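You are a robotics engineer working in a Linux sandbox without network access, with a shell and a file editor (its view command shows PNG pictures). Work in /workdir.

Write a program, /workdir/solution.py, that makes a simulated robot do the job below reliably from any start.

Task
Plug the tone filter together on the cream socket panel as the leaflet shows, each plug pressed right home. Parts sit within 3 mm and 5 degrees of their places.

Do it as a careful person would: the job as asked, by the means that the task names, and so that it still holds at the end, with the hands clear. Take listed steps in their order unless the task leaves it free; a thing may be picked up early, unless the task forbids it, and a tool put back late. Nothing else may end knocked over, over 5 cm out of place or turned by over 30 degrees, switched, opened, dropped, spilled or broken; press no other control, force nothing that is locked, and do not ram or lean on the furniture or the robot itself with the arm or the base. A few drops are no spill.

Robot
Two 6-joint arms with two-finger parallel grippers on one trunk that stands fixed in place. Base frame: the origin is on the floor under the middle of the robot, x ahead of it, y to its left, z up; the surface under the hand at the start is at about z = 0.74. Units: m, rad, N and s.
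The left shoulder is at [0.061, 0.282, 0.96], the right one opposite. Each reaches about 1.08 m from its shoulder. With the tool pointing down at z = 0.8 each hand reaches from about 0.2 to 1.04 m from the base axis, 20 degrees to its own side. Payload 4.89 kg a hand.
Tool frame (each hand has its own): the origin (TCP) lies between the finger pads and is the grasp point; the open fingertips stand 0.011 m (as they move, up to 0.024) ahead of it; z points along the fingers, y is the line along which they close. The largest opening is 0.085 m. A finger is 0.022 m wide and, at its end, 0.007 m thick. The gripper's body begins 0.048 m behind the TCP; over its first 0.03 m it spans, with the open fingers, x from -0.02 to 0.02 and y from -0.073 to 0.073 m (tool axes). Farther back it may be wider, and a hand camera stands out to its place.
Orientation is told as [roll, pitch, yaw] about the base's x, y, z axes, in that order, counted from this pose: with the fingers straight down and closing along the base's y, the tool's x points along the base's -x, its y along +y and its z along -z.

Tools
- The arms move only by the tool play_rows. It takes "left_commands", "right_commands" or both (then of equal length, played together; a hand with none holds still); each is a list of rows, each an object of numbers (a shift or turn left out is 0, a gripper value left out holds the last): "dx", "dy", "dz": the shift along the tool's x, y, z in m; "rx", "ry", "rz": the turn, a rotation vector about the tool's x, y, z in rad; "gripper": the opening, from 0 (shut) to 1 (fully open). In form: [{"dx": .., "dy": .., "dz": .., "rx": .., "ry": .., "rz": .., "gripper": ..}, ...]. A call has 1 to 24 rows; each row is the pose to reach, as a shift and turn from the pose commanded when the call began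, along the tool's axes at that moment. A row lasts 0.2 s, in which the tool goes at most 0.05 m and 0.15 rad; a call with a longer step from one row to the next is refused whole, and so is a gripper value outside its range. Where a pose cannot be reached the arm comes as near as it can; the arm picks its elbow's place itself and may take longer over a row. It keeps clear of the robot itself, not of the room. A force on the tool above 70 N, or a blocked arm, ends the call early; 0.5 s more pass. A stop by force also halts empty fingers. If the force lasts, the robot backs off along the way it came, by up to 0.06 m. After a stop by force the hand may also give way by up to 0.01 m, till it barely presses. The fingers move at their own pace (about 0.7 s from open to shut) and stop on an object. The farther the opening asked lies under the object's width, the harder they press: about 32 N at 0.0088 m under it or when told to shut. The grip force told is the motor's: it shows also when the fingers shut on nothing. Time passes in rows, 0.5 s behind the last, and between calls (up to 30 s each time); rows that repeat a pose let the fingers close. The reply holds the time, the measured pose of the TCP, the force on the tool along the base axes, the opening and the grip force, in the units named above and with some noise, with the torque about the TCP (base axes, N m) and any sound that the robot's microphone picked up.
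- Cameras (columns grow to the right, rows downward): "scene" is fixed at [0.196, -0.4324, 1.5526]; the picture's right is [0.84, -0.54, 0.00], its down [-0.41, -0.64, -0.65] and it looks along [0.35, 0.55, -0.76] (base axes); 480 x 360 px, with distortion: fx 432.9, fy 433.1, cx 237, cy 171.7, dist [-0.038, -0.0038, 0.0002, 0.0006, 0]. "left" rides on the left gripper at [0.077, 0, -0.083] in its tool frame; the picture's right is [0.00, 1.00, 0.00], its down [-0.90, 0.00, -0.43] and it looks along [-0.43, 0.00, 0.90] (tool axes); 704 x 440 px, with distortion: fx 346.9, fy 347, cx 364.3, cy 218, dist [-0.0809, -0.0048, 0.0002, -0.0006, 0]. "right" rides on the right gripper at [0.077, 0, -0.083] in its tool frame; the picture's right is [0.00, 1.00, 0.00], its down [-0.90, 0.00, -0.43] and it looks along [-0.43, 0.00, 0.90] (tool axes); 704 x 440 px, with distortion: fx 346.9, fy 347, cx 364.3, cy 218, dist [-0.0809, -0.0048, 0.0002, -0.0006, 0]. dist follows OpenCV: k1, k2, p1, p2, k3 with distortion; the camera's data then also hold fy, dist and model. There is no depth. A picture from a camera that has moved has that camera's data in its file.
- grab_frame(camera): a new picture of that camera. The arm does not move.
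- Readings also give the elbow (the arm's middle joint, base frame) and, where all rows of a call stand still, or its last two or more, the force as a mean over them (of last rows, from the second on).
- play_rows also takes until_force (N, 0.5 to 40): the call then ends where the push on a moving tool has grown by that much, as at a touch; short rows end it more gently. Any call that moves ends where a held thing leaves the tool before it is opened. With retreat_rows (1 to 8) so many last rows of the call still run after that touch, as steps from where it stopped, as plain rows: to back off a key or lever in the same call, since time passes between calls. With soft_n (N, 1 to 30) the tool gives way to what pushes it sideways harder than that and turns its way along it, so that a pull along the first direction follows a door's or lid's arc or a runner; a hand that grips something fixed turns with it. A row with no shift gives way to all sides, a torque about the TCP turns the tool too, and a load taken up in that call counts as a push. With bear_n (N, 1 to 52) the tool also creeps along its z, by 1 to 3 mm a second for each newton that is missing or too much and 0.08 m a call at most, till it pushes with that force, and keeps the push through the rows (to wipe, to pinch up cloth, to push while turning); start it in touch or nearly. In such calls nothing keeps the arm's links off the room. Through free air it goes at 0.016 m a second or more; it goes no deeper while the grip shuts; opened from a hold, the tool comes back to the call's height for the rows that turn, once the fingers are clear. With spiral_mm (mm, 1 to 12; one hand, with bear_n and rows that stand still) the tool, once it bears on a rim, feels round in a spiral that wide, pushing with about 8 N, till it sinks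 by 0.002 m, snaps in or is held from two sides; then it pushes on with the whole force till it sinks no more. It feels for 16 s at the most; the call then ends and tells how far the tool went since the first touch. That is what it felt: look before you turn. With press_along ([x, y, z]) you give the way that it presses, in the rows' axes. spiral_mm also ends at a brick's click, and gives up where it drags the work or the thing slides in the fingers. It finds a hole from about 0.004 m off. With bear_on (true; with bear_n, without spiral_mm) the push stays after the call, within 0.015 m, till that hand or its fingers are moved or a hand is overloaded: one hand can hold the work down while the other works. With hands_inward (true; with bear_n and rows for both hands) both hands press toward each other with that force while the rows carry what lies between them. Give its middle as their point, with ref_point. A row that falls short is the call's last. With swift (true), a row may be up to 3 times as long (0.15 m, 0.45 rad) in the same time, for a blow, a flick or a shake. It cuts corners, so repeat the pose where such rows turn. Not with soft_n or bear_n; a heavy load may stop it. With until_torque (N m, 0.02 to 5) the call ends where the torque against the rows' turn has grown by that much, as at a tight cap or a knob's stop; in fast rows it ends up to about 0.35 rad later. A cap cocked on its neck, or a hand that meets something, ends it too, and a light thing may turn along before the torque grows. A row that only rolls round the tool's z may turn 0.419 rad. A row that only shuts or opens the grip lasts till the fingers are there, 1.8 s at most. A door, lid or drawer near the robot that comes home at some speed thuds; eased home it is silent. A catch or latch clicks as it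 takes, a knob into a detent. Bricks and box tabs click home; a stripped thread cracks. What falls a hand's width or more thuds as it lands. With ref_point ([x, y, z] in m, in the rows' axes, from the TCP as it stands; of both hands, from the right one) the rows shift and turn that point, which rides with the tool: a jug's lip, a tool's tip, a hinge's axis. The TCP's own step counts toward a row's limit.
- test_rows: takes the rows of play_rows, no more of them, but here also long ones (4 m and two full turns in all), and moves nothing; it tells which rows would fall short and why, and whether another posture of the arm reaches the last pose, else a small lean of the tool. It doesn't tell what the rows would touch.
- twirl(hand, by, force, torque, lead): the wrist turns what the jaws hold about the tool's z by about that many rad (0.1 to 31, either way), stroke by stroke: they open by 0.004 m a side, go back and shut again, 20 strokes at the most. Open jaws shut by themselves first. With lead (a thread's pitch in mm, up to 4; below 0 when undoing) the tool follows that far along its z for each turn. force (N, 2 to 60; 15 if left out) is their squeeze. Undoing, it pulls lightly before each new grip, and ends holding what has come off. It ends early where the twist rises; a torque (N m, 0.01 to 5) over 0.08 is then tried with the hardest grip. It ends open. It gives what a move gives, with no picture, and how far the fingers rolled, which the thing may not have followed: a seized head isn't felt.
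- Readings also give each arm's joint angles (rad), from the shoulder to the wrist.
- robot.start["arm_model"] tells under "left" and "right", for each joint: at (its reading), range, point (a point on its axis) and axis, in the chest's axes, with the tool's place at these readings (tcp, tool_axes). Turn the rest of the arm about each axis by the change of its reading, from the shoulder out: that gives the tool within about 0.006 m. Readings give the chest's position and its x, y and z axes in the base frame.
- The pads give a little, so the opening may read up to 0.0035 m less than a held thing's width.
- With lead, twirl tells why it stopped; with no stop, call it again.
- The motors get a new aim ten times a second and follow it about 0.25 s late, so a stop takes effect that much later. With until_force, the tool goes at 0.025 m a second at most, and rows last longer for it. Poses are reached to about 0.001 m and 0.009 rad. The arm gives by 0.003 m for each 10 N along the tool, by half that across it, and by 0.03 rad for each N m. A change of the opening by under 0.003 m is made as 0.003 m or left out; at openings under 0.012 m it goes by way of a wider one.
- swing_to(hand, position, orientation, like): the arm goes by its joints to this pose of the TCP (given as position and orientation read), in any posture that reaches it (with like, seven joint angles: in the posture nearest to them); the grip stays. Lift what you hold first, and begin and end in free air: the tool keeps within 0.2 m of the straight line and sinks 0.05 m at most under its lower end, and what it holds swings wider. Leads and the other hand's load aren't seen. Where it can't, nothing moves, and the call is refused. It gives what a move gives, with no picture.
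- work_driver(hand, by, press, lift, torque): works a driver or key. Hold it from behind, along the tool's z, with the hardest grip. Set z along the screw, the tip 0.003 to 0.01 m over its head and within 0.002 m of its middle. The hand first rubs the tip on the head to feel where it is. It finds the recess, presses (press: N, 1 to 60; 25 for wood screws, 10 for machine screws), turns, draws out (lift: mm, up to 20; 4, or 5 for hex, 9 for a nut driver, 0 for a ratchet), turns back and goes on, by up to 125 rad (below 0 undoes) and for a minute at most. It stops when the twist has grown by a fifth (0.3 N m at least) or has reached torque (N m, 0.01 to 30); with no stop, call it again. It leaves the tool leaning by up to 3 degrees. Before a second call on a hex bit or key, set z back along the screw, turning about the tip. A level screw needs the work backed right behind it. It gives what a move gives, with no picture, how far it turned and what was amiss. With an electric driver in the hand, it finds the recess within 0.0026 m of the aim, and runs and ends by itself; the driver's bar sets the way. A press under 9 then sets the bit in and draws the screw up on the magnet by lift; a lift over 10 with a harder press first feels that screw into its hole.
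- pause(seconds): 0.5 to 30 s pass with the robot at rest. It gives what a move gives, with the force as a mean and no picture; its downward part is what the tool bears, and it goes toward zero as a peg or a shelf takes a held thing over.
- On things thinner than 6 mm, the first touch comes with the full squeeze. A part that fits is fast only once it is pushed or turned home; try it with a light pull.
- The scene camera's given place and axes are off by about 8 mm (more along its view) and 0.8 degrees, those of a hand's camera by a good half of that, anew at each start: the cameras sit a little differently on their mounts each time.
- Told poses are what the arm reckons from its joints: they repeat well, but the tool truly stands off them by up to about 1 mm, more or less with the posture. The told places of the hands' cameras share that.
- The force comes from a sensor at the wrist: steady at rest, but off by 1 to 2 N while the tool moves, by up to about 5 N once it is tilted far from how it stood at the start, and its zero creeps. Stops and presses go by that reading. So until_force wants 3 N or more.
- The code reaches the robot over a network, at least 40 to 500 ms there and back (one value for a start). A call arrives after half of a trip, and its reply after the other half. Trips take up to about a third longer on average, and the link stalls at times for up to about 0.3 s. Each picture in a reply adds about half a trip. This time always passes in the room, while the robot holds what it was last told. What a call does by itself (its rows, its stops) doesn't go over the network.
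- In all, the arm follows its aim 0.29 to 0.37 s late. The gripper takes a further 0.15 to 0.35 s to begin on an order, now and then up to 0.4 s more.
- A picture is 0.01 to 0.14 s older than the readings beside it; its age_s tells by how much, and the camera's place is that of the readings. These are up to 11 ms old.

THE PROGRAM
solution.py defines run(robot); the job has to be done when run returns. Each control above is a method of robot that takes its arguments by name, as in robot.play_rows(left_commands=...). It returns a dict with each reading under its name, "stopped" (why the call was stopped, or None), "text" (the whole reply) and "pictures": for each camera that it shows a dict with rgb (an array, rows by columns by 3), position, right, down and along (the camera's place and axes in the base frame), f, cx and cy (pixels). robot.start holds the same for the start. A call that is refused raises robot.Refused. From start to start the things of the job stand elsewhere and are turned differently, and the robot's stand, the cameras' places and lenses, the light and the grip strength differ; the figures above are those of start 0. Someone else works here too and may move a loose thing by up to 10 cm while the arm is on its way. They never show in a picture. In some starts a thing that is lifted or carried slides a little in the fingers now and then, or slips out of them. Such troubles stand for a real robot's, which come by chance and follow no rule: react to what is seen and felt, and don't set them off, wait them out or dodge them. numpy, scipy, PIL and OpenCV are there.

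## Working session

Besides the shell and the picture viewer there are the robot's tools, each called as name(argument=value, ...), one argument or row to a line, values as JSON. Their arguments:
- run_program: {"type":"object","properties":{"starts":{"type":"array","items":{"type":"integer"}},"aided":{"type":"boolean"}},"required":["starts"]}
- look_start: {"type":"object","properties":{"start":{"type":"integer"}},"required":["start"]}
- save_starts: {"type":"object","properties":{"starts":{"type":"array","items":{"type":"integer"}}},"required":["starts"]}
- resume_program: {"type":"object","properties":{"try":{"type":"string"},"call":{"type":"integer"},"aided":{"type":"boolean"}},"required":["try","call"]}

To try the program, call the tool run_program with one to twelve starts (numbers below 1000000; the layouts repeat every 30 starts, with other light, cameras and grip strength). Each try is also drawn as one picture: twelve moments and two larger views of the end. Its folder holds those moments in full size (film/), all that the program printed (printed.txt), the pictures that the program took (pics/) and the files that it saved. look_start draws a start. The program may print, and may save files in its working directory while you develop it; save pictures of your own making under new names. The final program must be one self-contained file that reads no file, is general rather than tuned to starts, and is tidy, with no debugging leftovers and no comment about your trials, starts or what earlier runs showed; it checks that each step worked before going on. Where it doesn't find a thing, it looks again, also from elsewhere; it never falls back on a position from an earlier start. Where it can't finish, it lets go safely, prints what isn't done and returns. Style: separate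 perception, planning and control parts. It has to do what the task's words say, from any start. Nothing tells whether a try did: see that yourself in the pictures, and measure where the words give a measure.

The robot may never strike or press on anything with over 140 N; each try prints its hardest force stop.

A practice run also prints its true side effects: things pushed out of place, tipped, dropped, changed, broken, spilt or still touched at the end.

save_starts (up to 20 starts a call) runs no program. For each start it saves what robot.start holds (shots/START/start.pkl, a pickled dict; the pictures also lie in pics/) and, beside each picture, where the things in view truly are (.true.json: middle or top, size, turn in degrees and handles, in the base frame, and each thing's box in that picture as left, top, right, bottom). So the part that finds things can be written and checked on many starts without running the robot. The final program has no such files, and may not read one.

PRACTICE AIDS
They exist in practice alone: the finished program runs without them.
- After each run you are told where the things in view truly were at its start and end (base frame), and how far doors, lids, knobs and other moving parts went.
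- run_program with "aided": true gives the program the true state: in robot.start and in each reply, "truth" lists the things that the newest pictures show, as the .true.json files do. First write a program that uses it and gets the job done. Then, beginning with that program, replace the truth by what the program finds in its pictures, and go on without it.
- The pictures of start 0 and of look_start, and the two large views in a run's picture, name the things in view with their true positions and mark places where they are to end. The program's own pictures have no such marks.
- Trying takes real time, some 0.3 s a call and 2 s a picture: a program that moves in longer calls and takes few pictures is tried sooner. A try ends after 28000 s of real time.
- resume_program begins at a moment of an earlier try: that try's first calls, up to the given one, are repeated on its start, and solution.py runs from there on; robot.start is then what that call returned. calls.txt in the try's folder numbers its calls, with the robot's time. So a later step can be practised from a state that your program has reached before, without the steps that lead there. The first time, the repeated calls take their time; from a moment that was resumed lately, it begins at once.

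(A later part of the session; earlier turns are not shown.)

View /workdir/tmp/scene_1.png

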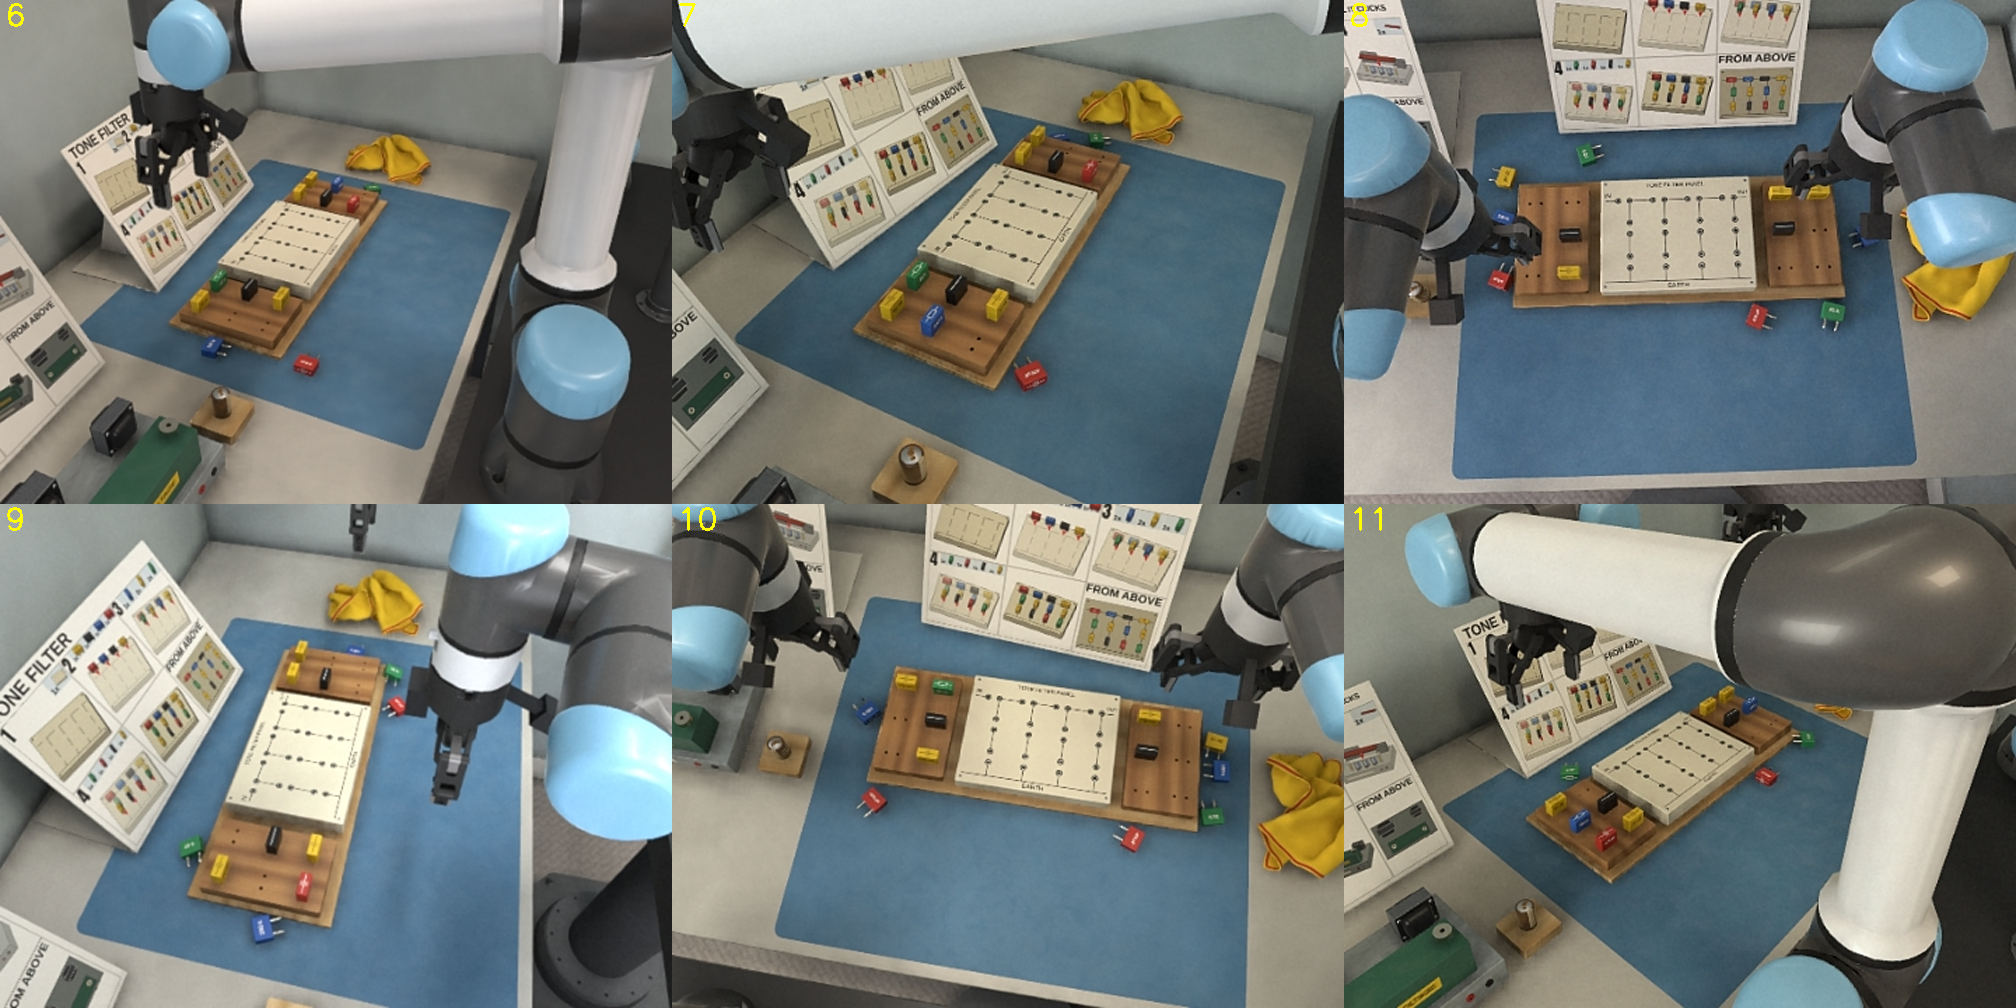

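View /workdir/tmp/scene_2.png

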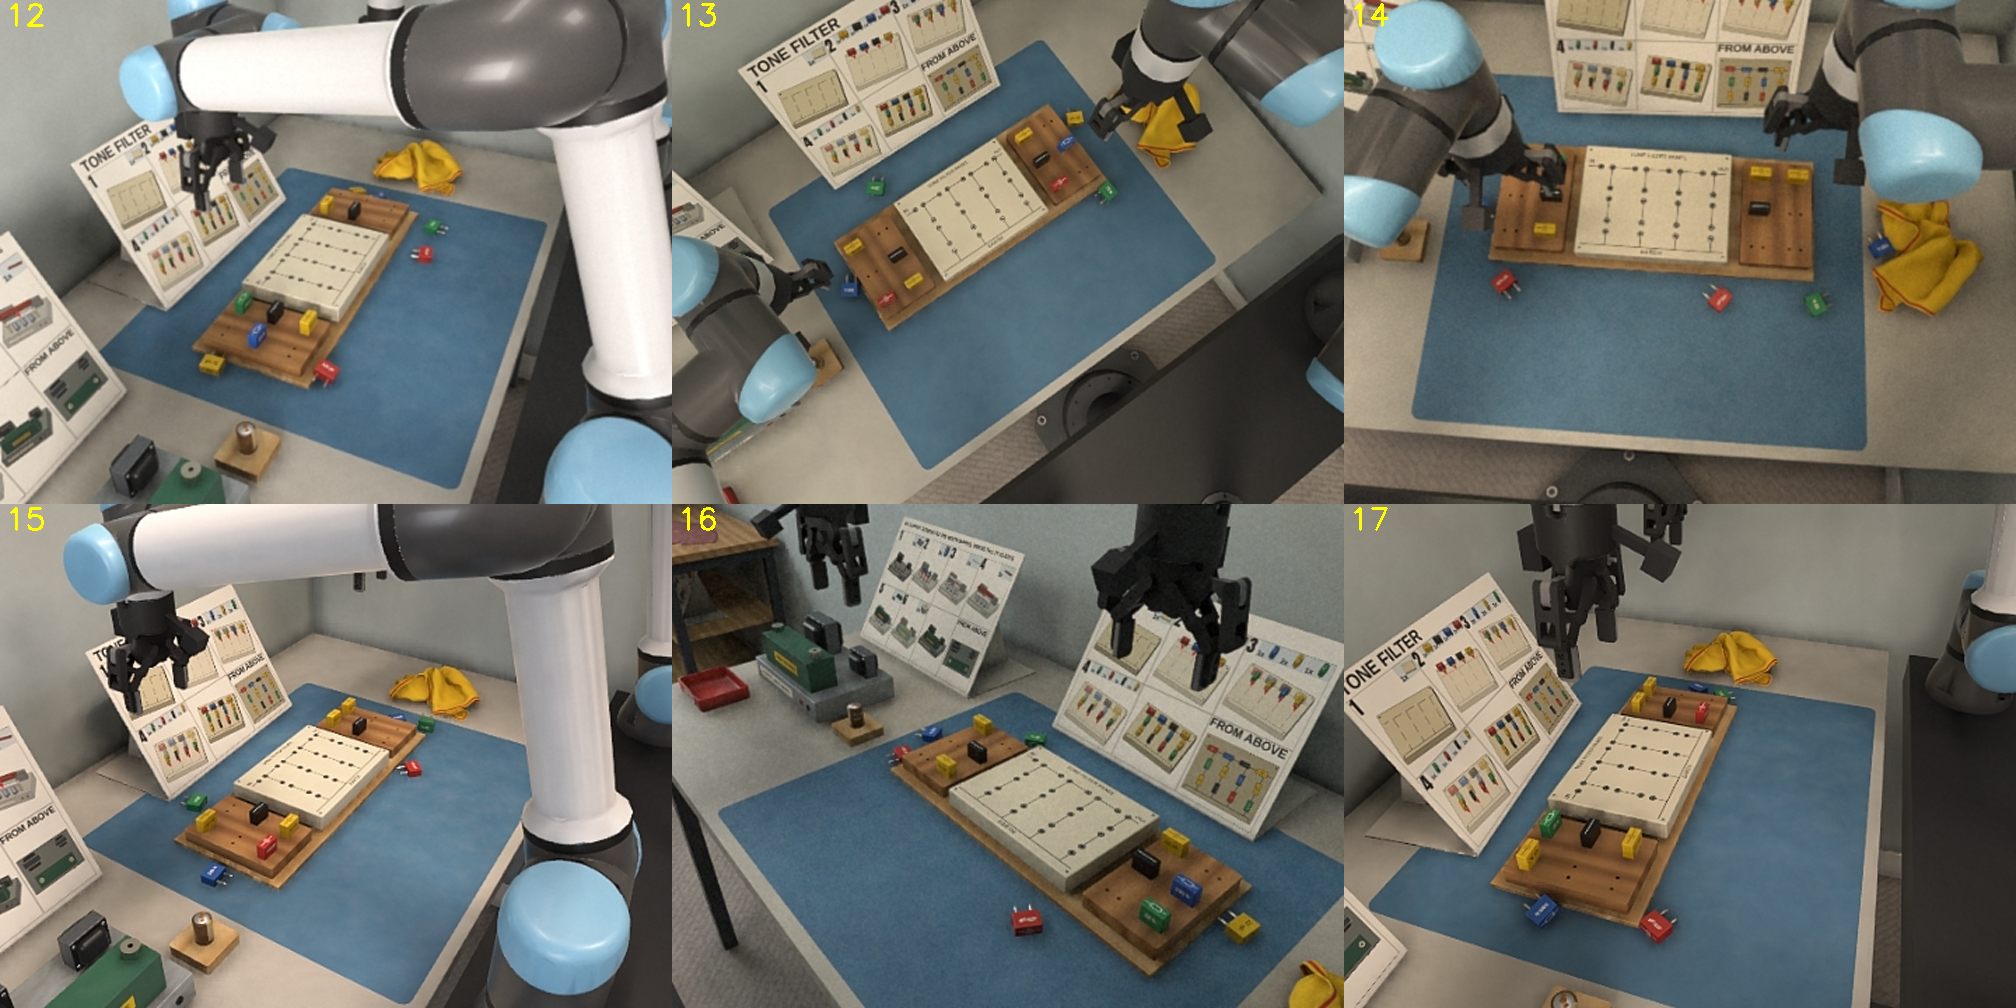

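```bash
cd /workdir; python3 -c "
import json,pickle
import numpy as np
names={}
for i in range(30):
    org=None
    al=[]
    for c in ['scene','left','right']:
      al+=json.load(open(f'shots/{i}/pics/000_{c}.true.json'))['things']
    for t in al:
        if t['name']=='black link plug' and t['tilt']==0 and org is None: org=np.array([t['centre'][0],t['centre'][1]-0.172,0])
    for t in al:
        if 'plug' in t['name'] and 'board' not in t['name']: continue
        d={k:v for k,v in t.items() if k not in('box','centre','corners','own_corners','name')}
        names.setdefault(t['name'],set()).add((tuple(np.round(np.array(t['centre'])-org,3).tolist()),json.dumps(d)))
    s=pickle.load(open(f'shots/{i}/start.pkl','rb'))
    print(i,s['left_position'],s['right_position'],s['chest position'],s['pictures']['scene']['position'],s['pictures']['left']['f'],s['pictures']['left']['rgb'].shape,s['pictures']['scene']['rgb'].shape, np.round(s['pictures']['left']['position']-s['left_position'],3), s['pictures']['left']['along'])
for k,v in names.items():
    print(k)
    for x in v: print('   ',x)
"
```

```text
0 [0.6392, 0.2911, 1.0156] [0.6014, -0.2774, 1.0846] [0.0001, 0.0001, 0.96] [ 0.196  -0.4324  1.5526] 346.9 (440, 704, 3) (360, 480, 3) [-0.078 -0.     0.084] [ 4.319e-01  7.000e-04 -9.019e-01]
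1 [0.5612, 0.2209, 1.0777] [0.6632, -0.2726, 1.062] [-0.0003, 0.0002, 0.96] [0.2754 0.0181 1.6921] 346.9 (440, 704, 3) (360, 480, 3) [-0.077  0.     0.083] [ 0.4313  0.001  -0.9022]
2 [0.5074, 0.2398, 1.0922] [0.6535, -0.2997, 1.0615] [-0.0001, -0.0001, 0.96] [0.2256 0.9404 1.6375] 346.9 (440, 704, 3) (360, 480, 3) [-0.077  0.     0.083] [ 0.4325  0.0012 -0.9017]
3 [0.5843, 0.2518, 1.0873] [0.5746, -0.1759, 1.0381] [0.0001, 0.0001, 0.9601] [0.2585 0.0173 1.6587] 346.9 (440, 704, 3) (360, 480, 3) [-0.077  0.001  0.084] [ 4.315e-01 -1.000e-04 -9.020e-01]
4 [0.6061, 0.265, 1.103] [0.5346, -0.1683, 1.0273] [-0.0, -0.0, 0.96] [0.2147 0.9224 1.5823] 346.9 (440, 704, 3) (360, 480, 3) [-0.077  0.     0.084] [ 0.4295 -0.0015 -0.9031]
5 [0.5437, 0.1361, 1.0344] [0.6089, -0.2753, 1.0948] [0.0001, 0.0, 0.96] [0.1688 0.5328 1.3191] 346.9 (440, 704, 3) (360, 480, 3) [-0.077  0.     0.083] [ 4.300e-01 -4.000e-04 -9.029e-01]
6 [0.5755, 0.3813, 1.081] [0.7069, -0.2926, 1.0317] [-0.0002, -0.0001, 0.9599] [0.1097 1.0287 1.5255] 346.9 (440, 704, 3) (360, 480, 3) [-0.077  0.     0.084] [ 4.299e-01  3.000e-04 -9.030e-01]
7 [0.6899, 0.4164, 1.021] [0.5403, -0.1487, 1.0715] [0.0001, -0.0002, 0.9601] [0.2459 0.7335 1.407 ] 346.9 (440, 704, 3) (360, 480, 3) [-0.077  0.     0.083] [ 0.43    0.0013 -0.9028]
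8 [0.5188, 0.2132, 1.0758] [0.5897, -0.1978, 1.068] [0.0001, 0.0001, 0.9599] [ 3.1970e-01 -1.0000e-04  1.7393e+00] 346.9 (440, 704, 3) (360, 480, 3) [-0.077  0.     0.083] [ 4.298e-01 -7.000e-04 -9.029e-01]
9 [0.5231, 0.2036, 1.0257] [0.6935, -0.2418, 1.0215] [0.0002, -0.0, 0.9599] [0.5716 0.5843 1.5277] 346.9 (440, 704, 3) (360, 480, 3) [-0.077 -0.     0.083] [ 0.4301  0.0016 -0.9028]
10 [0.5363, 0.3446, 1.0416] [0.5438, -0.1339, 1.094] [0.0, -0.0001, 0.96] [0.1902 0.0458 1.7162] 346.9 (440, 704, 3) (360, 480, 3) [-0.076  0.     0.083] [ 4.310e-01  5.000e-04 -9.024e-01]
11 [0.5521, 0.288, 1.0901] [0.5859, -0.2045, 1.0963] [0.0001, -0.0001, 0.9601] [-0.0821  0.7296  1.5575] 346.9 (440, 704, 3) (360, 480, 3) [-0.076  0.     0.084] [ 0.4266  0.0022 -0.9044]
12 [0.6487, 0.1418, 1.0199] [0.6021, -0.4224, 1.0004] [0.0001, 0.0, 0.9598] [0.1411 0.8677 1.5408] 346.9 (440, 704, 3) (360, 480, 3) [-0.077  0.     0.083] [ 0.4303  0.0016 -0.9026]
13 [0.603, 0.3598, 0.9996] [0.531, -0.1798, 1.0993] [-0.0001, 0.0, 0.9601] [0.3789 0.1346 1.7319] 346.9 (440, 704, 3) (360, 480, 3) [-0.078  0.     0.083] [ 0.4313 -0.0025 -0.9022]
14 [0.5497, 0.1096, 1.035] [0.5962, -0.2561, 1.1039] [0.0, -0.0002, 0.9601] [ 0.264  -0.0956  1.7446] 346.9 (440, 704, 3) (360, 480, 3) [-0.077 -0.     0.084] [ 0.4283 -0.0024 -0.9036]
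15 [0.6655, 0.3263, 1.0361] [0.6281, -0.2337, 1.0547] [0.0, -0.0001, 0.9601] [0.0153 0.926  1.4822] 346.9 (440, 704, 3) (360, 480, 3) [-0.077  0.     0.084] [ 4.295e-01 -4.000e-04 -9.031e-01]
16 [0.5312, 0.1809, 1.0601] [0.6194, -0.2962, 1.0942] [-0.0001, -0.0001, 0.96] [ 0.1357 -0.6176  1.3469] 346.9 (440, 704, 3) (360, 480, 3) [-0.078  0.     0.083] [ 0.4311 -0.001  -0.9022]
17 [0.5418, 0.1431, 1.0822] [0.6034, -0.2805, 1.0641] [-0.0002, -0.0001, 0.96] [0.2923 0.6137 1.3471] 346.9 (440, 704, 3) (360, 480, 3) [-0.076  0.     0.084] [ 4.312e-01  3.000e-04 -9.023e-01]
18 [0.5556, 0.0724, 1.0504] [0.588, -0.3417, 1.0473] [-0.0, -0.0002, 0.9599] [0.1124 0.2973 1.5864] 346.9 (440, 704, 3) (360, 480, 3) [-0.076  0.     0.083] [ 4.295e-01  6.000e-04 -9.030e-01]
19 [0.5341, 0.2766, 1.018] [0.5703, -0.1619, 1.0736] [0.0001, 0.0, 0.9601] [0.2909 0.044  1.6963] 346.9 (440, 704, 3) (360, 480, 3) [-0.077 -0.     0.083] [ 0.4299  0.002  -0.9029]
20 [0.5458, 0.1307, 1.0645] [0.6737, -0.3887, 1.0775] [-0.0001, 0.0, 0.9599] [ 0.2247 -0.5062  1.5992] 346.9 (440, 704, 3) (360, 480, 3) [-0.077 -0.     0.083] [ 4.294e-01  3.000e-04 -9.031e-01]
21 [0.5921, 0.3273, 1.0702] [0.5388, -0.1564, 1.0955] [-0.0002, 0.0001, 0.9599] [-0.0921  1.5228  2.1332] 346.9 (440, 704, 3) (360, 480, 3) [-0.077  0.     0.083] [ 4.316e-01 -5.000e-04 -9.021e-01]
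22 [0.5444, 0.1345, 1.0673] [0.5206, -0.349, 1.0949] [0.0001, 0.0001, 0.9599] [0.0477 1.443  2.2234] 346.9 (440, 704, 3) (360, 480, 3) [-0.078 -0.     0.083] [ 0.4315  0.     -0.9021]
23 [0.6098, 0.2221, 1.0576] [0.571, -0.3212, 1.0522] [-0.0001, 0.0, 0.9598] [ 0.4789 -0.0525  1.7581] 346.9 (440, 704, 3) (360, 480, 3) [-0.077  0.001  0.084] [ 4.302e-01  8.000e-04 -9.027e-01]
24 [0.6835, 0.3119, 1.053] [0.5623, -0.2353, 0.9997] [-0.0001, -0.0, 0.96] [0.314  0.3917 1.608 ] 346.9 (440, 704, 3) (360, 480, 3) [-0.077  0.001  0.083] [ 0.4296 -0.0011 -0.903 ]
25 [0.6198, 0.3565, 1.02] [0.5223, -0.2034, 1.0532] [0.0, -0.0, 0.96] [0.4322 0.0861 1.7708] 346.9 (440, 704, 3) (360, 480, 3) [-0.078 -0.     0.083] [ 4.314e-01  2.000e-04 -9.021e-01]
26 [0.6323, 0.2671, 1.0936] [0.6274, -0.2261, 1.0885] [0.0001, 0.0001, 0.9601] [0.5091 0.0137 1.7083] 346.9 (440, 704, 3) (360, 480, 3) [-0.077 -0.     0.083] [ 4.308e-01 -3.000e-04 -9.025e-01]
27 [0.6301, 0.2844, 1.0789] [0.6099, -0.346, 1.0626] [-0.0001, 0.0001, 0.9601] [ 0.0221 -0.549   1.4045] 346.9 (440, 704, 3) (360, 480, 3) [-0.077  0.     0.083] [ 0.4308  0.001  -0.9025]
28 [0.571, 0.2465, 1.0912] [0.5249, -0.1959, 1.0699] [0.0002, -0.0001, 0.9599] [ 0.4908 -0.5372  1.5961] 346.9 (440, 704, 3) (360, 480, 3) [-0.076 -0.001  0.083] [ 4.323e-01  7.000e-04 -9.017e-01]
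29 [0.6943, 0.3195, 1.007] [0.5379, -0.1574, 1.094] [-0.0001, -0.0, 0.9601] [0.4837 0.1051 1.7607] 346.9 (440, 704, 3) (360, 480, 3) [-0.077 -0.     0.083] [ 4.314e-01 -3.000e-04 -9.021e-01]
bulged capacitor
    ((-0.085, 0.415, 0.775), '{"size": [0.027, 0.027, 0.054], "yaw": -90.0, "tilt": 0, "foot_top_z": [0.748, 0.802]}')
steel thumb nut
    ((-0.09, 0.538, 0.858), '{"size": [0.024, 0.024, 0.014], "yaw": -90.0, "tilt": 0, "foot_top_z": [0.851, 0.865]}')
small plywood block
    ((-0.085, 0.415, 0.749), '{"size": [0.07, 0.07, 0.018], "yaw": -90.0, "tilt": 0, "foot_top_z": [0.74, 0.758]}')
yellow duster
    ((-0.04, -0.451, 0.758), '{"top_z": 0.805, "lies_open": 0.24}')
cream socket panel
    ((0.0, -0.0, 0.766), '{"size": [0.247, 0.19, 0.034], "yaw": -90.0, "tilt": 0, "foot_top_z": [0.749, 0.783]}')
plug-in kit board
    ((0.0, -0.0, 0.755), '{"size": [0.54, 0.216, 0.03], "yaw": -90.0, "tilt": 0, "foot_top_z": [0.74, 0.77]}')
power supply leaflet
    ((0.244, 0.6, 0.873), '{"size": [0.42, 0.193, 0.265], "yaw": -90.0, "tilt": 0, "foot_top_z": [0.74, 1.005]}')
tone filter leaflet
    ((0.29, -0.009, 0.873), '{"size": [0.42, 0.193, 0.265], "yaw": -93.0, "tilt": 0, "foot_top_z": [0.74, 1.005]}')
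green capacitor cover
    ((-0.09, 0.62, 0.821), '{"size": [0.2, 0.056, 0.06], "yaw": -90.0, "tilt": 0, "foot_top_z": [0.791, 0.851]}')
```

```bash
cd /workdir; mkdir -p dev; cat > dev/base.py <<'E'
import numpy as np, cv2, pickle, os, time
from scipy.spatial.transform import Rotation as Rot
R0=np.diag([-1.,1.,-1.])
def rpy(o): return Rot.from_euler('xyz',o).as_matrix()@R0
def torpy(R): return Rot.from_matrix(R@R0).as_euler('xyz')
LOG=[]
class Arm:
    def __init__(s,robot,side):
        s.robot=robot; s.side=side; s.r=robot.start
        s.p=np.array(s.r[side+'_position']); s.R=rpy(s.r[side+'_orientation'])
    def meas(s): return np.array(s.r[s.side+'_position']), rpy(s.r[s.side+'_orientation'])
    def rows(s,poses,grip=None):
        out=[]
        for p,R in poses:
            d=s.R.T@(p-s.p); r=Rot.from_matrix(s.R.T@R).as_rotvec()
            row=dict(dx=d[0],dy=d[1],dz=d[2],rx=r[0],ry=r[1],rz=r[2])
            row={k:float(v) for k,v in row.items()}
            if grip is not None: row['gripper']=float(grip)
            out.append(row)
        return out
    def go(s,p,R=None,grip=None,step=0.045,hold=0,**kw):
        p=np.array(p,float); R=s.R if R is None else R
        rv=Rot.from_matrix(s.R.T@R).as_rotvec()
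        n=max(1,int(np.ceil(max(np.linalg.norm(p-s.p)/step,np.linalg.norm(rv)/0.14))))
        poses=[(s.p+(p-s.p)*k/n,s.R@Rot.from_rotvec(rv*k/n).as_matrix()) for k in range(1,n+1)]+[(p,R)]*hold
        while poses:
            ch,poses=poses[:24],poses[24:]
            t=time.time()
            s.r=s.robot.play_rows(**{s.side+'_commands':s.rows(ch,grip)},**kw)
            s.p,s.R=ch[-1]
            mp,mR=s.meas()
            print(s.side,'go',np.round(s.p,4),'meas',mp,'rerr',np.round(Rot.from_matrix(mR@s.R.T).as_rotvec(),4),'F',s.r[s.side+'_ft_force'],'w',s.r[s.side+'_gripper_width'],s.r[s.side+'_gripper_force'],'stop',s.r['stopped'],'pics',list(s.r.get('pictures',{})),'t',s.r['time'],round(time.time()-t,2))
            if s.r['stopped']:
                print(s.r['text']); s.p=mp; break
        return s.r
    def snap(s,tag=''):
        r=s.robot.grab_frame(camera=s.side)
        LOG.append((tag,s.side,r,s.r))
        pickle.dump(LOG,open('log.pkl','wb'))
        return r
E
cat > dev/e1.py <<'E'
def run(robot):
    print(os.getcwd(), os.listdir('.'), [a for a in dir(robot) if not a.startswith('_')])
    L=Arm(robot,'left'); Rr=Arm(robot,'right')
    print(robot.start.keys())
    o=np.array([0.585,-0.005,0])
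    Rr.go([0.5,-0.4,1.05])
    print(Rr.r['text'])
    L.go(o+[0.02,0,0.98],rpy([0,0.3,0]))
    r=L.snap('panel'); print(r.keys()); print(r['text'])
    L.go(o+[0.05,0,0.88],rpy([0,0.43,0])); L.snap('panel2')
    L.go(o+[0.03,0,0.98],rpy([0,-0.5,0])); L.snap('leaf')
    L.go(o+[0.12,-0.13,0.90],rpy([0,-0.5,0])); L.snap('leaf2')
    L.go(o+[0.12,0.0,0.90],rpy([0,-0.5,0])); L.snap('leaf3')
    L.go(o+[0.12,0.13,0.90],rpy([0,-0.5,0])); L.snap('leaf3')
    L.go(o+[0.15,0.13,1.0],rpy([0,-0.5,0])); L.snap('leaf4')
    L.go(o+[0.15,-0.0,1.0],rpy([0,-0.5,0])); L.snap('leaf4')
    L.go(o+[0.15,-0.13,1.0],rpy([0,-0.5,0])); L.snap('leaf4')
    L.go(o+[0.0,0.2,0.9],rpy([0,0,0])); L.snap('rack')
    L.go(o+[-0.062,0.172,0.83],rpy([0,0,0])); L.snap('rack')
    L.go(o+[-0.112,0.307,0.83],rpy([0,0,0])); L.snap('lying')
    L.go(o+[-0.112,0.307,0.78],rpy([0,0,0])); L.snap('lying')
    L.go(o+[-0.112,0.307,0.9],rpy([0,0,0]),grip=0,hold=4); L.snap('closed')
    r=robot.grab_frame(camera='scene')
E
cat dev/base.py dev/e1.py > solution.py
```

```text
(no output)
```

run_program(
  starts=[0],
  aided=true,
)

```text
start 0: the program ran to its end; ended at 27 s after 30 calls; force stops 0; side effects: none; picture: runs/004_start0/film.png
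truly, at the start (base frame, m): red capacitor plug middle [0.473, 0.302, 0.748], turned -33.0 degrees; blue resistor plug middle [0.585, 0.229, 0.775], turned -90.0 degrees; black link plug middle [0.585, 0.167, 0.775], turned -90.0 degrees; yellow capacitor plug middle [0.523, 0.167, 0.775], turned -90.0 degrees; green resistor plug middle [0.706, 0.194, 0.753], turned -2.0 degrees; yellow capacitor plug middle [0.633, 0.3, 0.748], turned -22.0 degrees; blue resistor plug middle [0.585, -0.239, 0.775], turned -90.0 degrees; yellow capacitor plug middle [0.647, -0.177, 0.775], turned -90.0 degrees; yellow capacitor plug middle [0.647, -0.239, 0.775], turned -90.0 degrees; black link plug middle [0.585, -0.177, 0.775], turned -90.0 degrees; red capacitor plug middle [0.444, -0.151, 0.748], turned 95.0 degrees; green resistor plug middle [0.473, -0.258, 0.757], turned 91.0 degrees; bulged capacitor middle [0.5, 0.41, 0.775], turned -90.0 degrees; steel thumb nut middle [0.495, 0.533, 0.858], turned -90.0 degrees; small plywood block middle [0.5, 0.41, 0.749], turned -90.0 degrees; yellow duster middle [0.545, -0.456, 0.758], its own corners [[0.592, -0.43, 0.741], [0.633, -0.507, 0.752], [0.457, -0.463, 0.741], [0.438, -0.383, 0.742]], 24% lying open
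truly, at the end (base frame, m): red capacitor plug middle [0.473, 0.302, 0.748], turned -33.0 degrees; blue resistor plug middle [0.585, 0.229, 0.775], turned -90.0 degrees; black link plug middle [0.585, 0.167, 0.775], turned -90.0 degrees; yellow capacitor plug middle [0.523, 0.167, 0.775], turned -90.0 degrees; green resistor plug middle [0.706, 0.194, 0.753], turned -2.0 degrees; yellow capacitor plug middle [0.633, 0.3, 0.748], turned -22.0 degrees; blue resistor plug middle [0.585, -0.239, 0.775], turned -90.0 degrees; yellow capacitor plug middle [0.647, -0.177, 0.775], turned -90.0 degrees; yellow capacitor plug middle [0.647, -0.239, 0.775], turned -90.0 degrees; black link plug middle [0.585, -0.177, 0.775], turned -90.0 degrees; red capacitor plug middle [0.444, -0.151, 0.748], turned 95.0 degrees; green resistor plug middle [0.473, -0.258, 0.757], turned 91.0 degrees; bulged capacitor middle [0.5, 0.41, 0.775], turned -90.0 degrees; small plywood block middle [0.5, 0.41, 0.749], turned -90.0 degrees; steel thumb nut middle [0.495, 0.533, 0.858], turned -90.0 degrees; yellow duster middle [0.545, -0.456, 0.758], its own corners [[0.592, -0.43, 0.741], [0.633, -0.507, 0.752], [0.457, -0.463, 0.741], [0.438, -0.383, 0.742]], 24% lying open
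right_gripper_width: 0.0851
right_gripper_force: 0.1
right_joint angles: [-0.265, -0.148, 0.0, 1.948, 1.801, 1.567, -0.265]
right_elbow: [0.0011, -0.397, 1.38]
right joints allow a turn about the tool's z of: [3.316, -2.793]
chest position: [0.0001, -0.0, 0.96]
chest axes: [[1.0, -0.0001, 0.0], [0.0001, 1.0, 0.0001], [0.0, -0.0001, 1.0]]
left go [ 0.605 -0.005  0.98 ] meas [ 0.6046 -0.0055  0.9801] rerr [ 0.0019 -0.003   0.0014] F [1.0, 0.3, 0.3] w 0.0851 0.1 stop None pics [] t 3.8 1.08
dict_keys(['stopped', 'text', 'taken', 'truth', 'pictures'])
taken
left go [ 0.635 -0.005  0.88 ] meas [ 0.635  -0.0057  0.8802] rerr [-0.0018 -0.001  -0.0012] F [1.8, -0.4, 0.4] w 0.0851 0.0 stop None pics [] t 5.3 1.07
left go [ 0.615 -0.005  0.98 ] meas [ 0.6147 -0.005   0.9806] rerr [-0.0026  0.004  -0.0034] F [0.9, 0.4, -0.9] w 0.0851 0.0 stop None pics [] t 7.6 1.19
left go [ 0.705 -0.135  0.9  ] meas [ 0.7047 -0.1346  0.9006] rerr [0.0018 0.004  0.001 ] F [0.3, 1.3, -0.7] w 0.0851 0.1 stop None pics [] t 9.2 0.95
left go [ 0.705 -0.005  0.9  ] meas [ 0.7051 -0.0047  0.9002] rerr [-0.0035  0.002  -0.0019] F [0.5, 0.6, -0.8] w 0.0851 0.0 stop None pics [] t 10.9 0.93
left go [0.705 0.125 0.9  ] meas [0.7048 0.1251 0.8998] rerr [-0.0044  0.002  -0.0024] F [0.8, 1.6, -0.9] w 0.0851 0.1 stop None pics [] t 12.4 1.04
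left go [0.735 0.125 1.   ] meas [0.7345 0.125  1.    ] rerr [-0.0018  0.004  -0.001 ] F [0.5, 1.1, -1.6] w 0.0851 0.0 stop None pics [] t 13.8 0.88
left go [ 0.735 -0.005  1.   ] meas [ 0.7353 -0.0053  1.0005] rerr [0.    0.004 0.   ] F [-0.1, 1.7, -0.8] w 0.0851 0.1 stop None pics [] t 15.3 0.78
left go [ 0.735 -0.135  1.   ] meas [ 0.7351 -0.135   0.9998] rerr [0.0018 0.005  0.001 ] F [0.2, 1.9, -0.2] w 0.0851 0.1 stop None pics [] t 16.8 0.77
left go [0.585 0.195 0.9  ] meas [0.5843 0.1946 0.9008] rerr [-0.004 -0.004 -0.002] F [0.5, -0.3, -0.2] w 0.0851 0.1 stop None pics [] t 19.5 1.72
left go [0.523 0.167 0.83 ] meas [0.5229 0.1668 0.8303] rerr [-0.    -0.002 -0.002] F [0.4, -0.1, 0.1] w 0.0851 0.0 stop None pics [] t 21.0 0.8
left go [0.473 0.302 0.83 ] meas [0.4727 0.302  0.8303] rerr [-0.003 -0.004 -0.002] F [1.5, 0.4, 0.0] w 0.0851 0.1 stop None pics [] t 22.7 0.81
left go [0.473 0.302 0.78 ] meas [0.4732 0.302  0.78  ] rerr [ 0.    -0.    -0.002] F [0.5, -0.7, 0.5] w 0.0851 0.0 stop None pics [] t 24.0 0.95
left go [0.473 0.302 0.9  ] meas [0.4731 0.3022 0.9003] rerr [-0.002  0.003 -0.001] F [0.9, 0.3, 0.0] w 0.0 24.4 stop None pics [] t 26.3 1.61
```

```bash
cd /workdir; ls runs/004_start0 runs/004_start0/pics; head -40 runs/004_start0/printed.txt; head -20 runs/004_start0/calls.txt
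```

```text
runs/004_start0:
calls.txt
film
film.png
log.pkl
pics
printed.txt
solution.py

runs/004_start0/pics:
000_left.json
000_left.png
000_right.json
000_right.png
000_scene.json
000_scene.png
003_left.json
003_left.png
006_left.json
006_left.png
008_left.json
008_left.png
010_left.json
010_left.png
013_left.json
013_left.png
015_left.json
015_left.png
017_left.json
017_left.png
019_left.json
019_left.png
022_left.json
022_left.png
024_left.json
024_left.png
026_left.json
026_left.png
029_left.json
029_left.png
031_left.json
031_left.png
033_left.json
033_left.png
034_scene.json
034_scene.png
/workdir/runs/004_start0 ['.link', 'solution.py', 'printed.txt', 'pics'] ['Refused', 'start']
dict_keys(['stopped', 'text', 'time', 'left_position', 'left_orientation', 'left_ft_force', 'left_ft_torque', 'left_gripper_width', 'left_gripper_force', 'left_joint angles', 'left_elbow', 'right_position', 'right_orientation', 'right_ft_force', 'right_ft_torque', 'right_gripper_width', 'right_gripper_force', 'right_joint angles', 'right_elbow', 'chest position', 'chest axes', 'truth', 'pictures', 'arm_model'])
right go [ 0.5  -0.4   1.05] meas [ 0.5001 -0.3997  1.0496] rerr [ 0.003 -0.001  0.   ] F [0.1, 0.1, 0.0] w 0.0851 0.1 stop None pics [] t 1.6 0.87
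time: 1.6
left_position: [0.6391, 0.2909, 1.0157]
left_orientation: [0.0, 0.0, 0.0]
left_ft_force: [0.3, -0.2, 0.4]
left_ft_torque: [0.03, 0.05, -0.01]
left_gripper_width: 0.0851
left_gripper_force: 0.1
left_joint angles: [-0.009, 0.244, 0.0, 1.621, 1.868, 1.571, -0.009]
left_elbow: [0.1629, 0.4141, 1.372]
right_position: [0.5001, -0.3997, 1.0496]
right_orientation: [0.003, -0.001, 0.0]
right_ft_force: [0.1, 0.1, 0.0]
right_ft_torque: [-0.03, 0.02, 0.0]
right_gripper_width: 0.0851
right_gripper_force: 0.1
right_joint angles: [-0.265, -0.148, 0.0, 1.948, 1.801, 1.567, -0.265]
right_elbow: [0.0011, -0.397, 1.38]
right joints allow a turn about the tool's z of: [3.316, -2.793]
chest position: [0.0001, -0.0, 0.96]
chest axes: [[1.0, -0.0001, 0.0], [0.0001, 1.0, 0.0001], [0.0, -0.0001, 1.0]]
left go [ 0.605 -0.005  0.98 ] meas [ 0.6046 -0.0055  0.9801] rerr [ 0.0019 -0.003   0.0014] F [1.0, 0.3, 0.3] w 0.0851 0.1 stop None pics [] t 3.8 1.08
dict_keys(['stopped', 'text', 'taken', 'truth', 'pictures'])
taken
left go [ 0.635 -0.005  0.88 ] meas [ 0.635  -0.0057  0.8802] rerr [-0.0018 -0.001  -0.0012] F [1.8, -0.4, 0.4] w 0.0851 0.0 stop None pics [] t 5.3 1.07
left go [ 0.615 -0.005  0.98 ] meas [ 0.6147 -0.005   0.9806] rerr [-0.0026  0.004  -0.0034] F [0.9, 0.4, -0.9] w 0.0851 0.0 stop None pics [] t 7.6 1.19
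left go [ 0.705 -0.135  0.9  ] meas [ 0.7047 -0.1346  0.9006] rerr [0.0018 0.004  0.001 ] F [0.3, 1.3, -0.7] w 0.0851 0.1 stop None pics [] t 9.2 0.95
left go [ 0.705 -0.005  0.9  ] meas [ 0.7051 -0.0047  0.9002] rerr [-0.0035  0.002  -0.0019] F [0.5, 0.6, -0.8] w 0.0851 0.0 stop None pics [] t 10.9 0.93
left go [0.705 0.125 0.9  ] meas [0.7048 0.1251 0.8998] rerr [-0.0044  0.002  -0.0024] F [0.8, 1.6, -0.9] w 0.0851 0.1 stop None pics [] t 12.4 1.04
left go [0.735 0.125 1.   ] meas [0.7345 0.125  1.    ] rerr [-0.0018  0.004  -0.001 ] F [0.5, 1.1, -1.6] w 0.0851 0.0 stop None pics [] t 13.8 0.88
left go [ 0.735 -0.005  1.   ] meas [ 0.7353 -0.0053  1.0005] rerr [0.    0.004 0.   ] F [-0.1, 1.7, -0.8] w 0.0851 0.1 stop None pics [] t 15.3 0.78
left go [ 0.735 -0.135  1.   ] meas [ 0.7351 -0.135   0.9998] rerr [0.0018 0.005  0.001 ] F [0.2, 1.9, -0.2] w 0.0851 0.1 stop None pics [] t 16.8 0.77
left go [0.585 0.195 0.9  ] meas [0.5843 0.1946 0.9008] rerr [-0.004 -0.004 -0.002] F [0.5, -0.3, -0.2] w 0.0851 0.1 stop None pics [] t 19.5 1.72
left go [0.523 0.167 0.83 ] meas [0.5229 0.1668 0.8303] rerr [-0.    -0.002 -0.002] F [0.4, -0.1, 0.1] w 0.0851 0.0 stop None pics [] t 21.0 0.8
left go [0.473 0.302 0.83 ] meas [0.4727 0.302  0.8303] rerr [-0.003 -0.004 -0.002] F [1.5, 0.4, 0.0] w 0.0851 0.1 stop None pics [] t 22.7 0.81
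left go [0.473 0.302 0.78 ] meas [0.4732 0.302  0.78  ] rerr [ 0.    -0.    -0.002] F [0.5, -0.7, 0.5] w 0.0851 0.0 stop None pics [] t 24.0 0.95
left go [0.473 0.302 0.9  ] meas [0.4731 0.3022 0.9003] rerr [-0.002  0.003 -0.001] F [0.9, 0.3, 0.0] w 0.0 24.4 stop None pics [] t 26.3 1.61
1 1.6 s play_rows
2 3.8 s play_rows
3 3.9 s grab_frame
4 5.3 s play_rows
5 5.4 s grab_frame
6 7.6 s play_rows
7 7.6 s grab_frame
8 9.2 s play_rows
9 9.3 s grab_frame
10 10.9 s play_rows
11 11.0 s grab_frame
12 12.4 s play_rows
13 12.4 s grab_frame
14 13.8 s play_rows
15 13.9 s grab_frame
16 15.3 s play_rows
17 15.4 s grab_frame
18 16.8 s play_rows
19 16.9 s grab_frame
20 19.5 s play_rows
```

View /workdir/runs/004_start0/film.png

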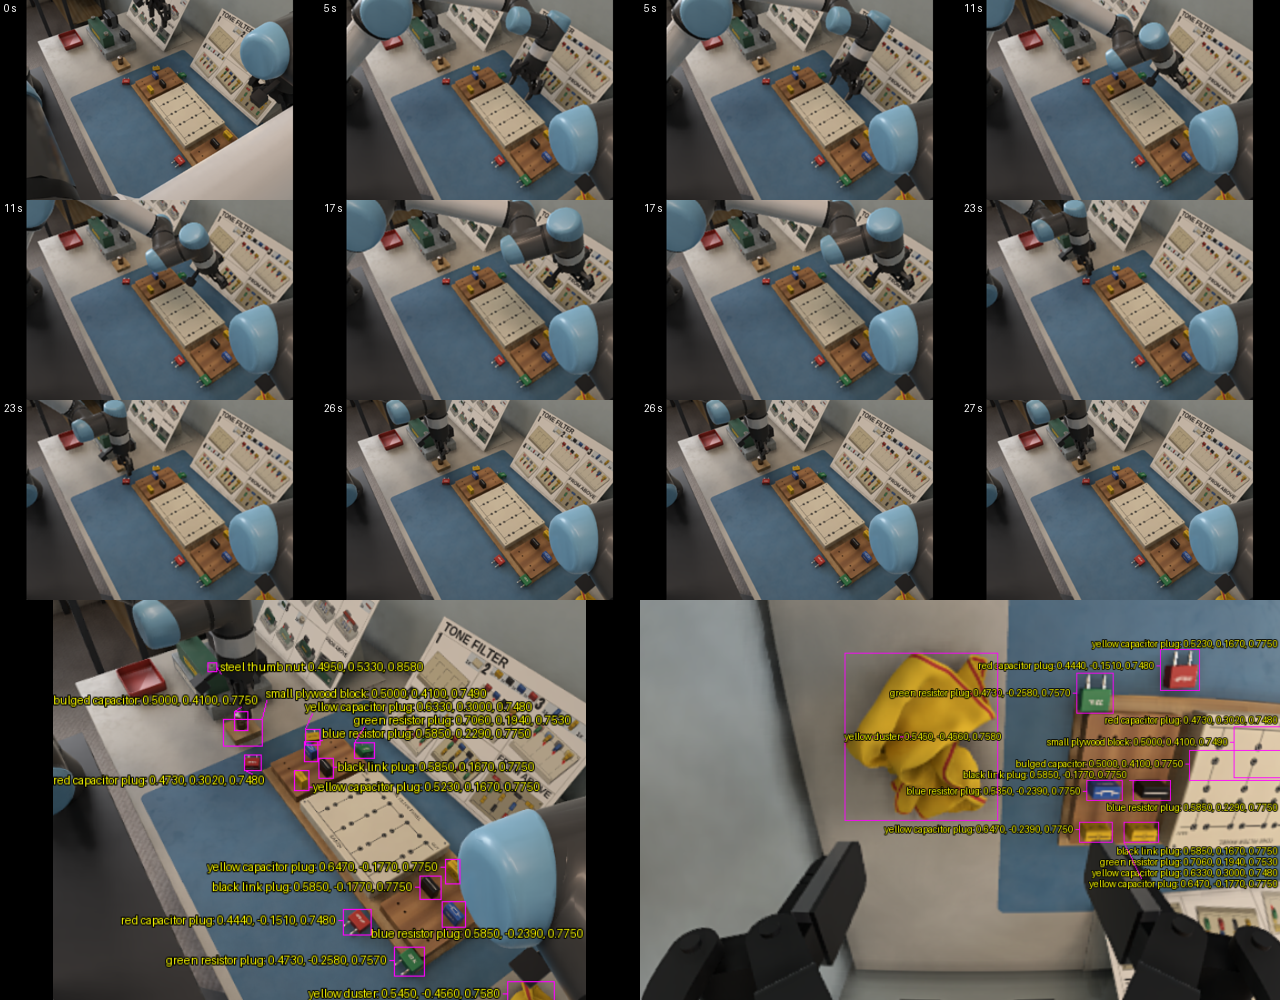

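```bash
cd /workdir; cat > dev/mont.py <<'E'
import sys,pickle,cv2,numpy as np
def mont(ims,cols,out,scale=1):
    ims=[cv2.resize(i,None,fx=scale,fy=scale,interpolation=cv2.INTER_CUBIC) if scale!=1 else i for i in ims]
    h=max(i.shape[0] for i in ims); w=max(i.shape[1] for i in ims)
    ims=[cv2.copyMakeBorder(i,0,h-i.shape[0],0,w-i.shape[1],0) for i in ims]
    while len(ims)%cols: ims.append(ims[0]*0)
    cv2.imwrite(out,np.vstack([np.hstack(ims[k:k+cols]) for k in range(0,len(ims),cols)]))
if __name__=='__main__':
    log=pickle.load(open(sys.argv[1]+'/log.pkl','rb'))
    idx=eval(sys.argv[2]); cols=int(sys.argv[3]); scale=float(sys.argv[4]); rot=len(sys.argv)>5
    ims=[]
    for i in idx:
        if i>=len(log): break
        e=log[i]; im=list(e[2]['pictures'].values())[0]['rgb'][:,:,::-1].copy()
        if rot: im=im[::-1,::-1].copy()
        cv2.putText(im,f'{i} {e[0]}',(4,14),0,0.5,(255,0,255),1); ims.append(im)
    mont(ims,cols,'tmp/m.png',scale)
E
python3 dev/mont.py runs/004_start0 "[2,3,4,5]" 2 1.4 r; cp tmp/m.png tmp/m1.png;  python3 dev/mont.py runs/004_start0 "[0,1,9,10,11,12,13,7]" 2 1.2 r
```

```text
(no output)
```

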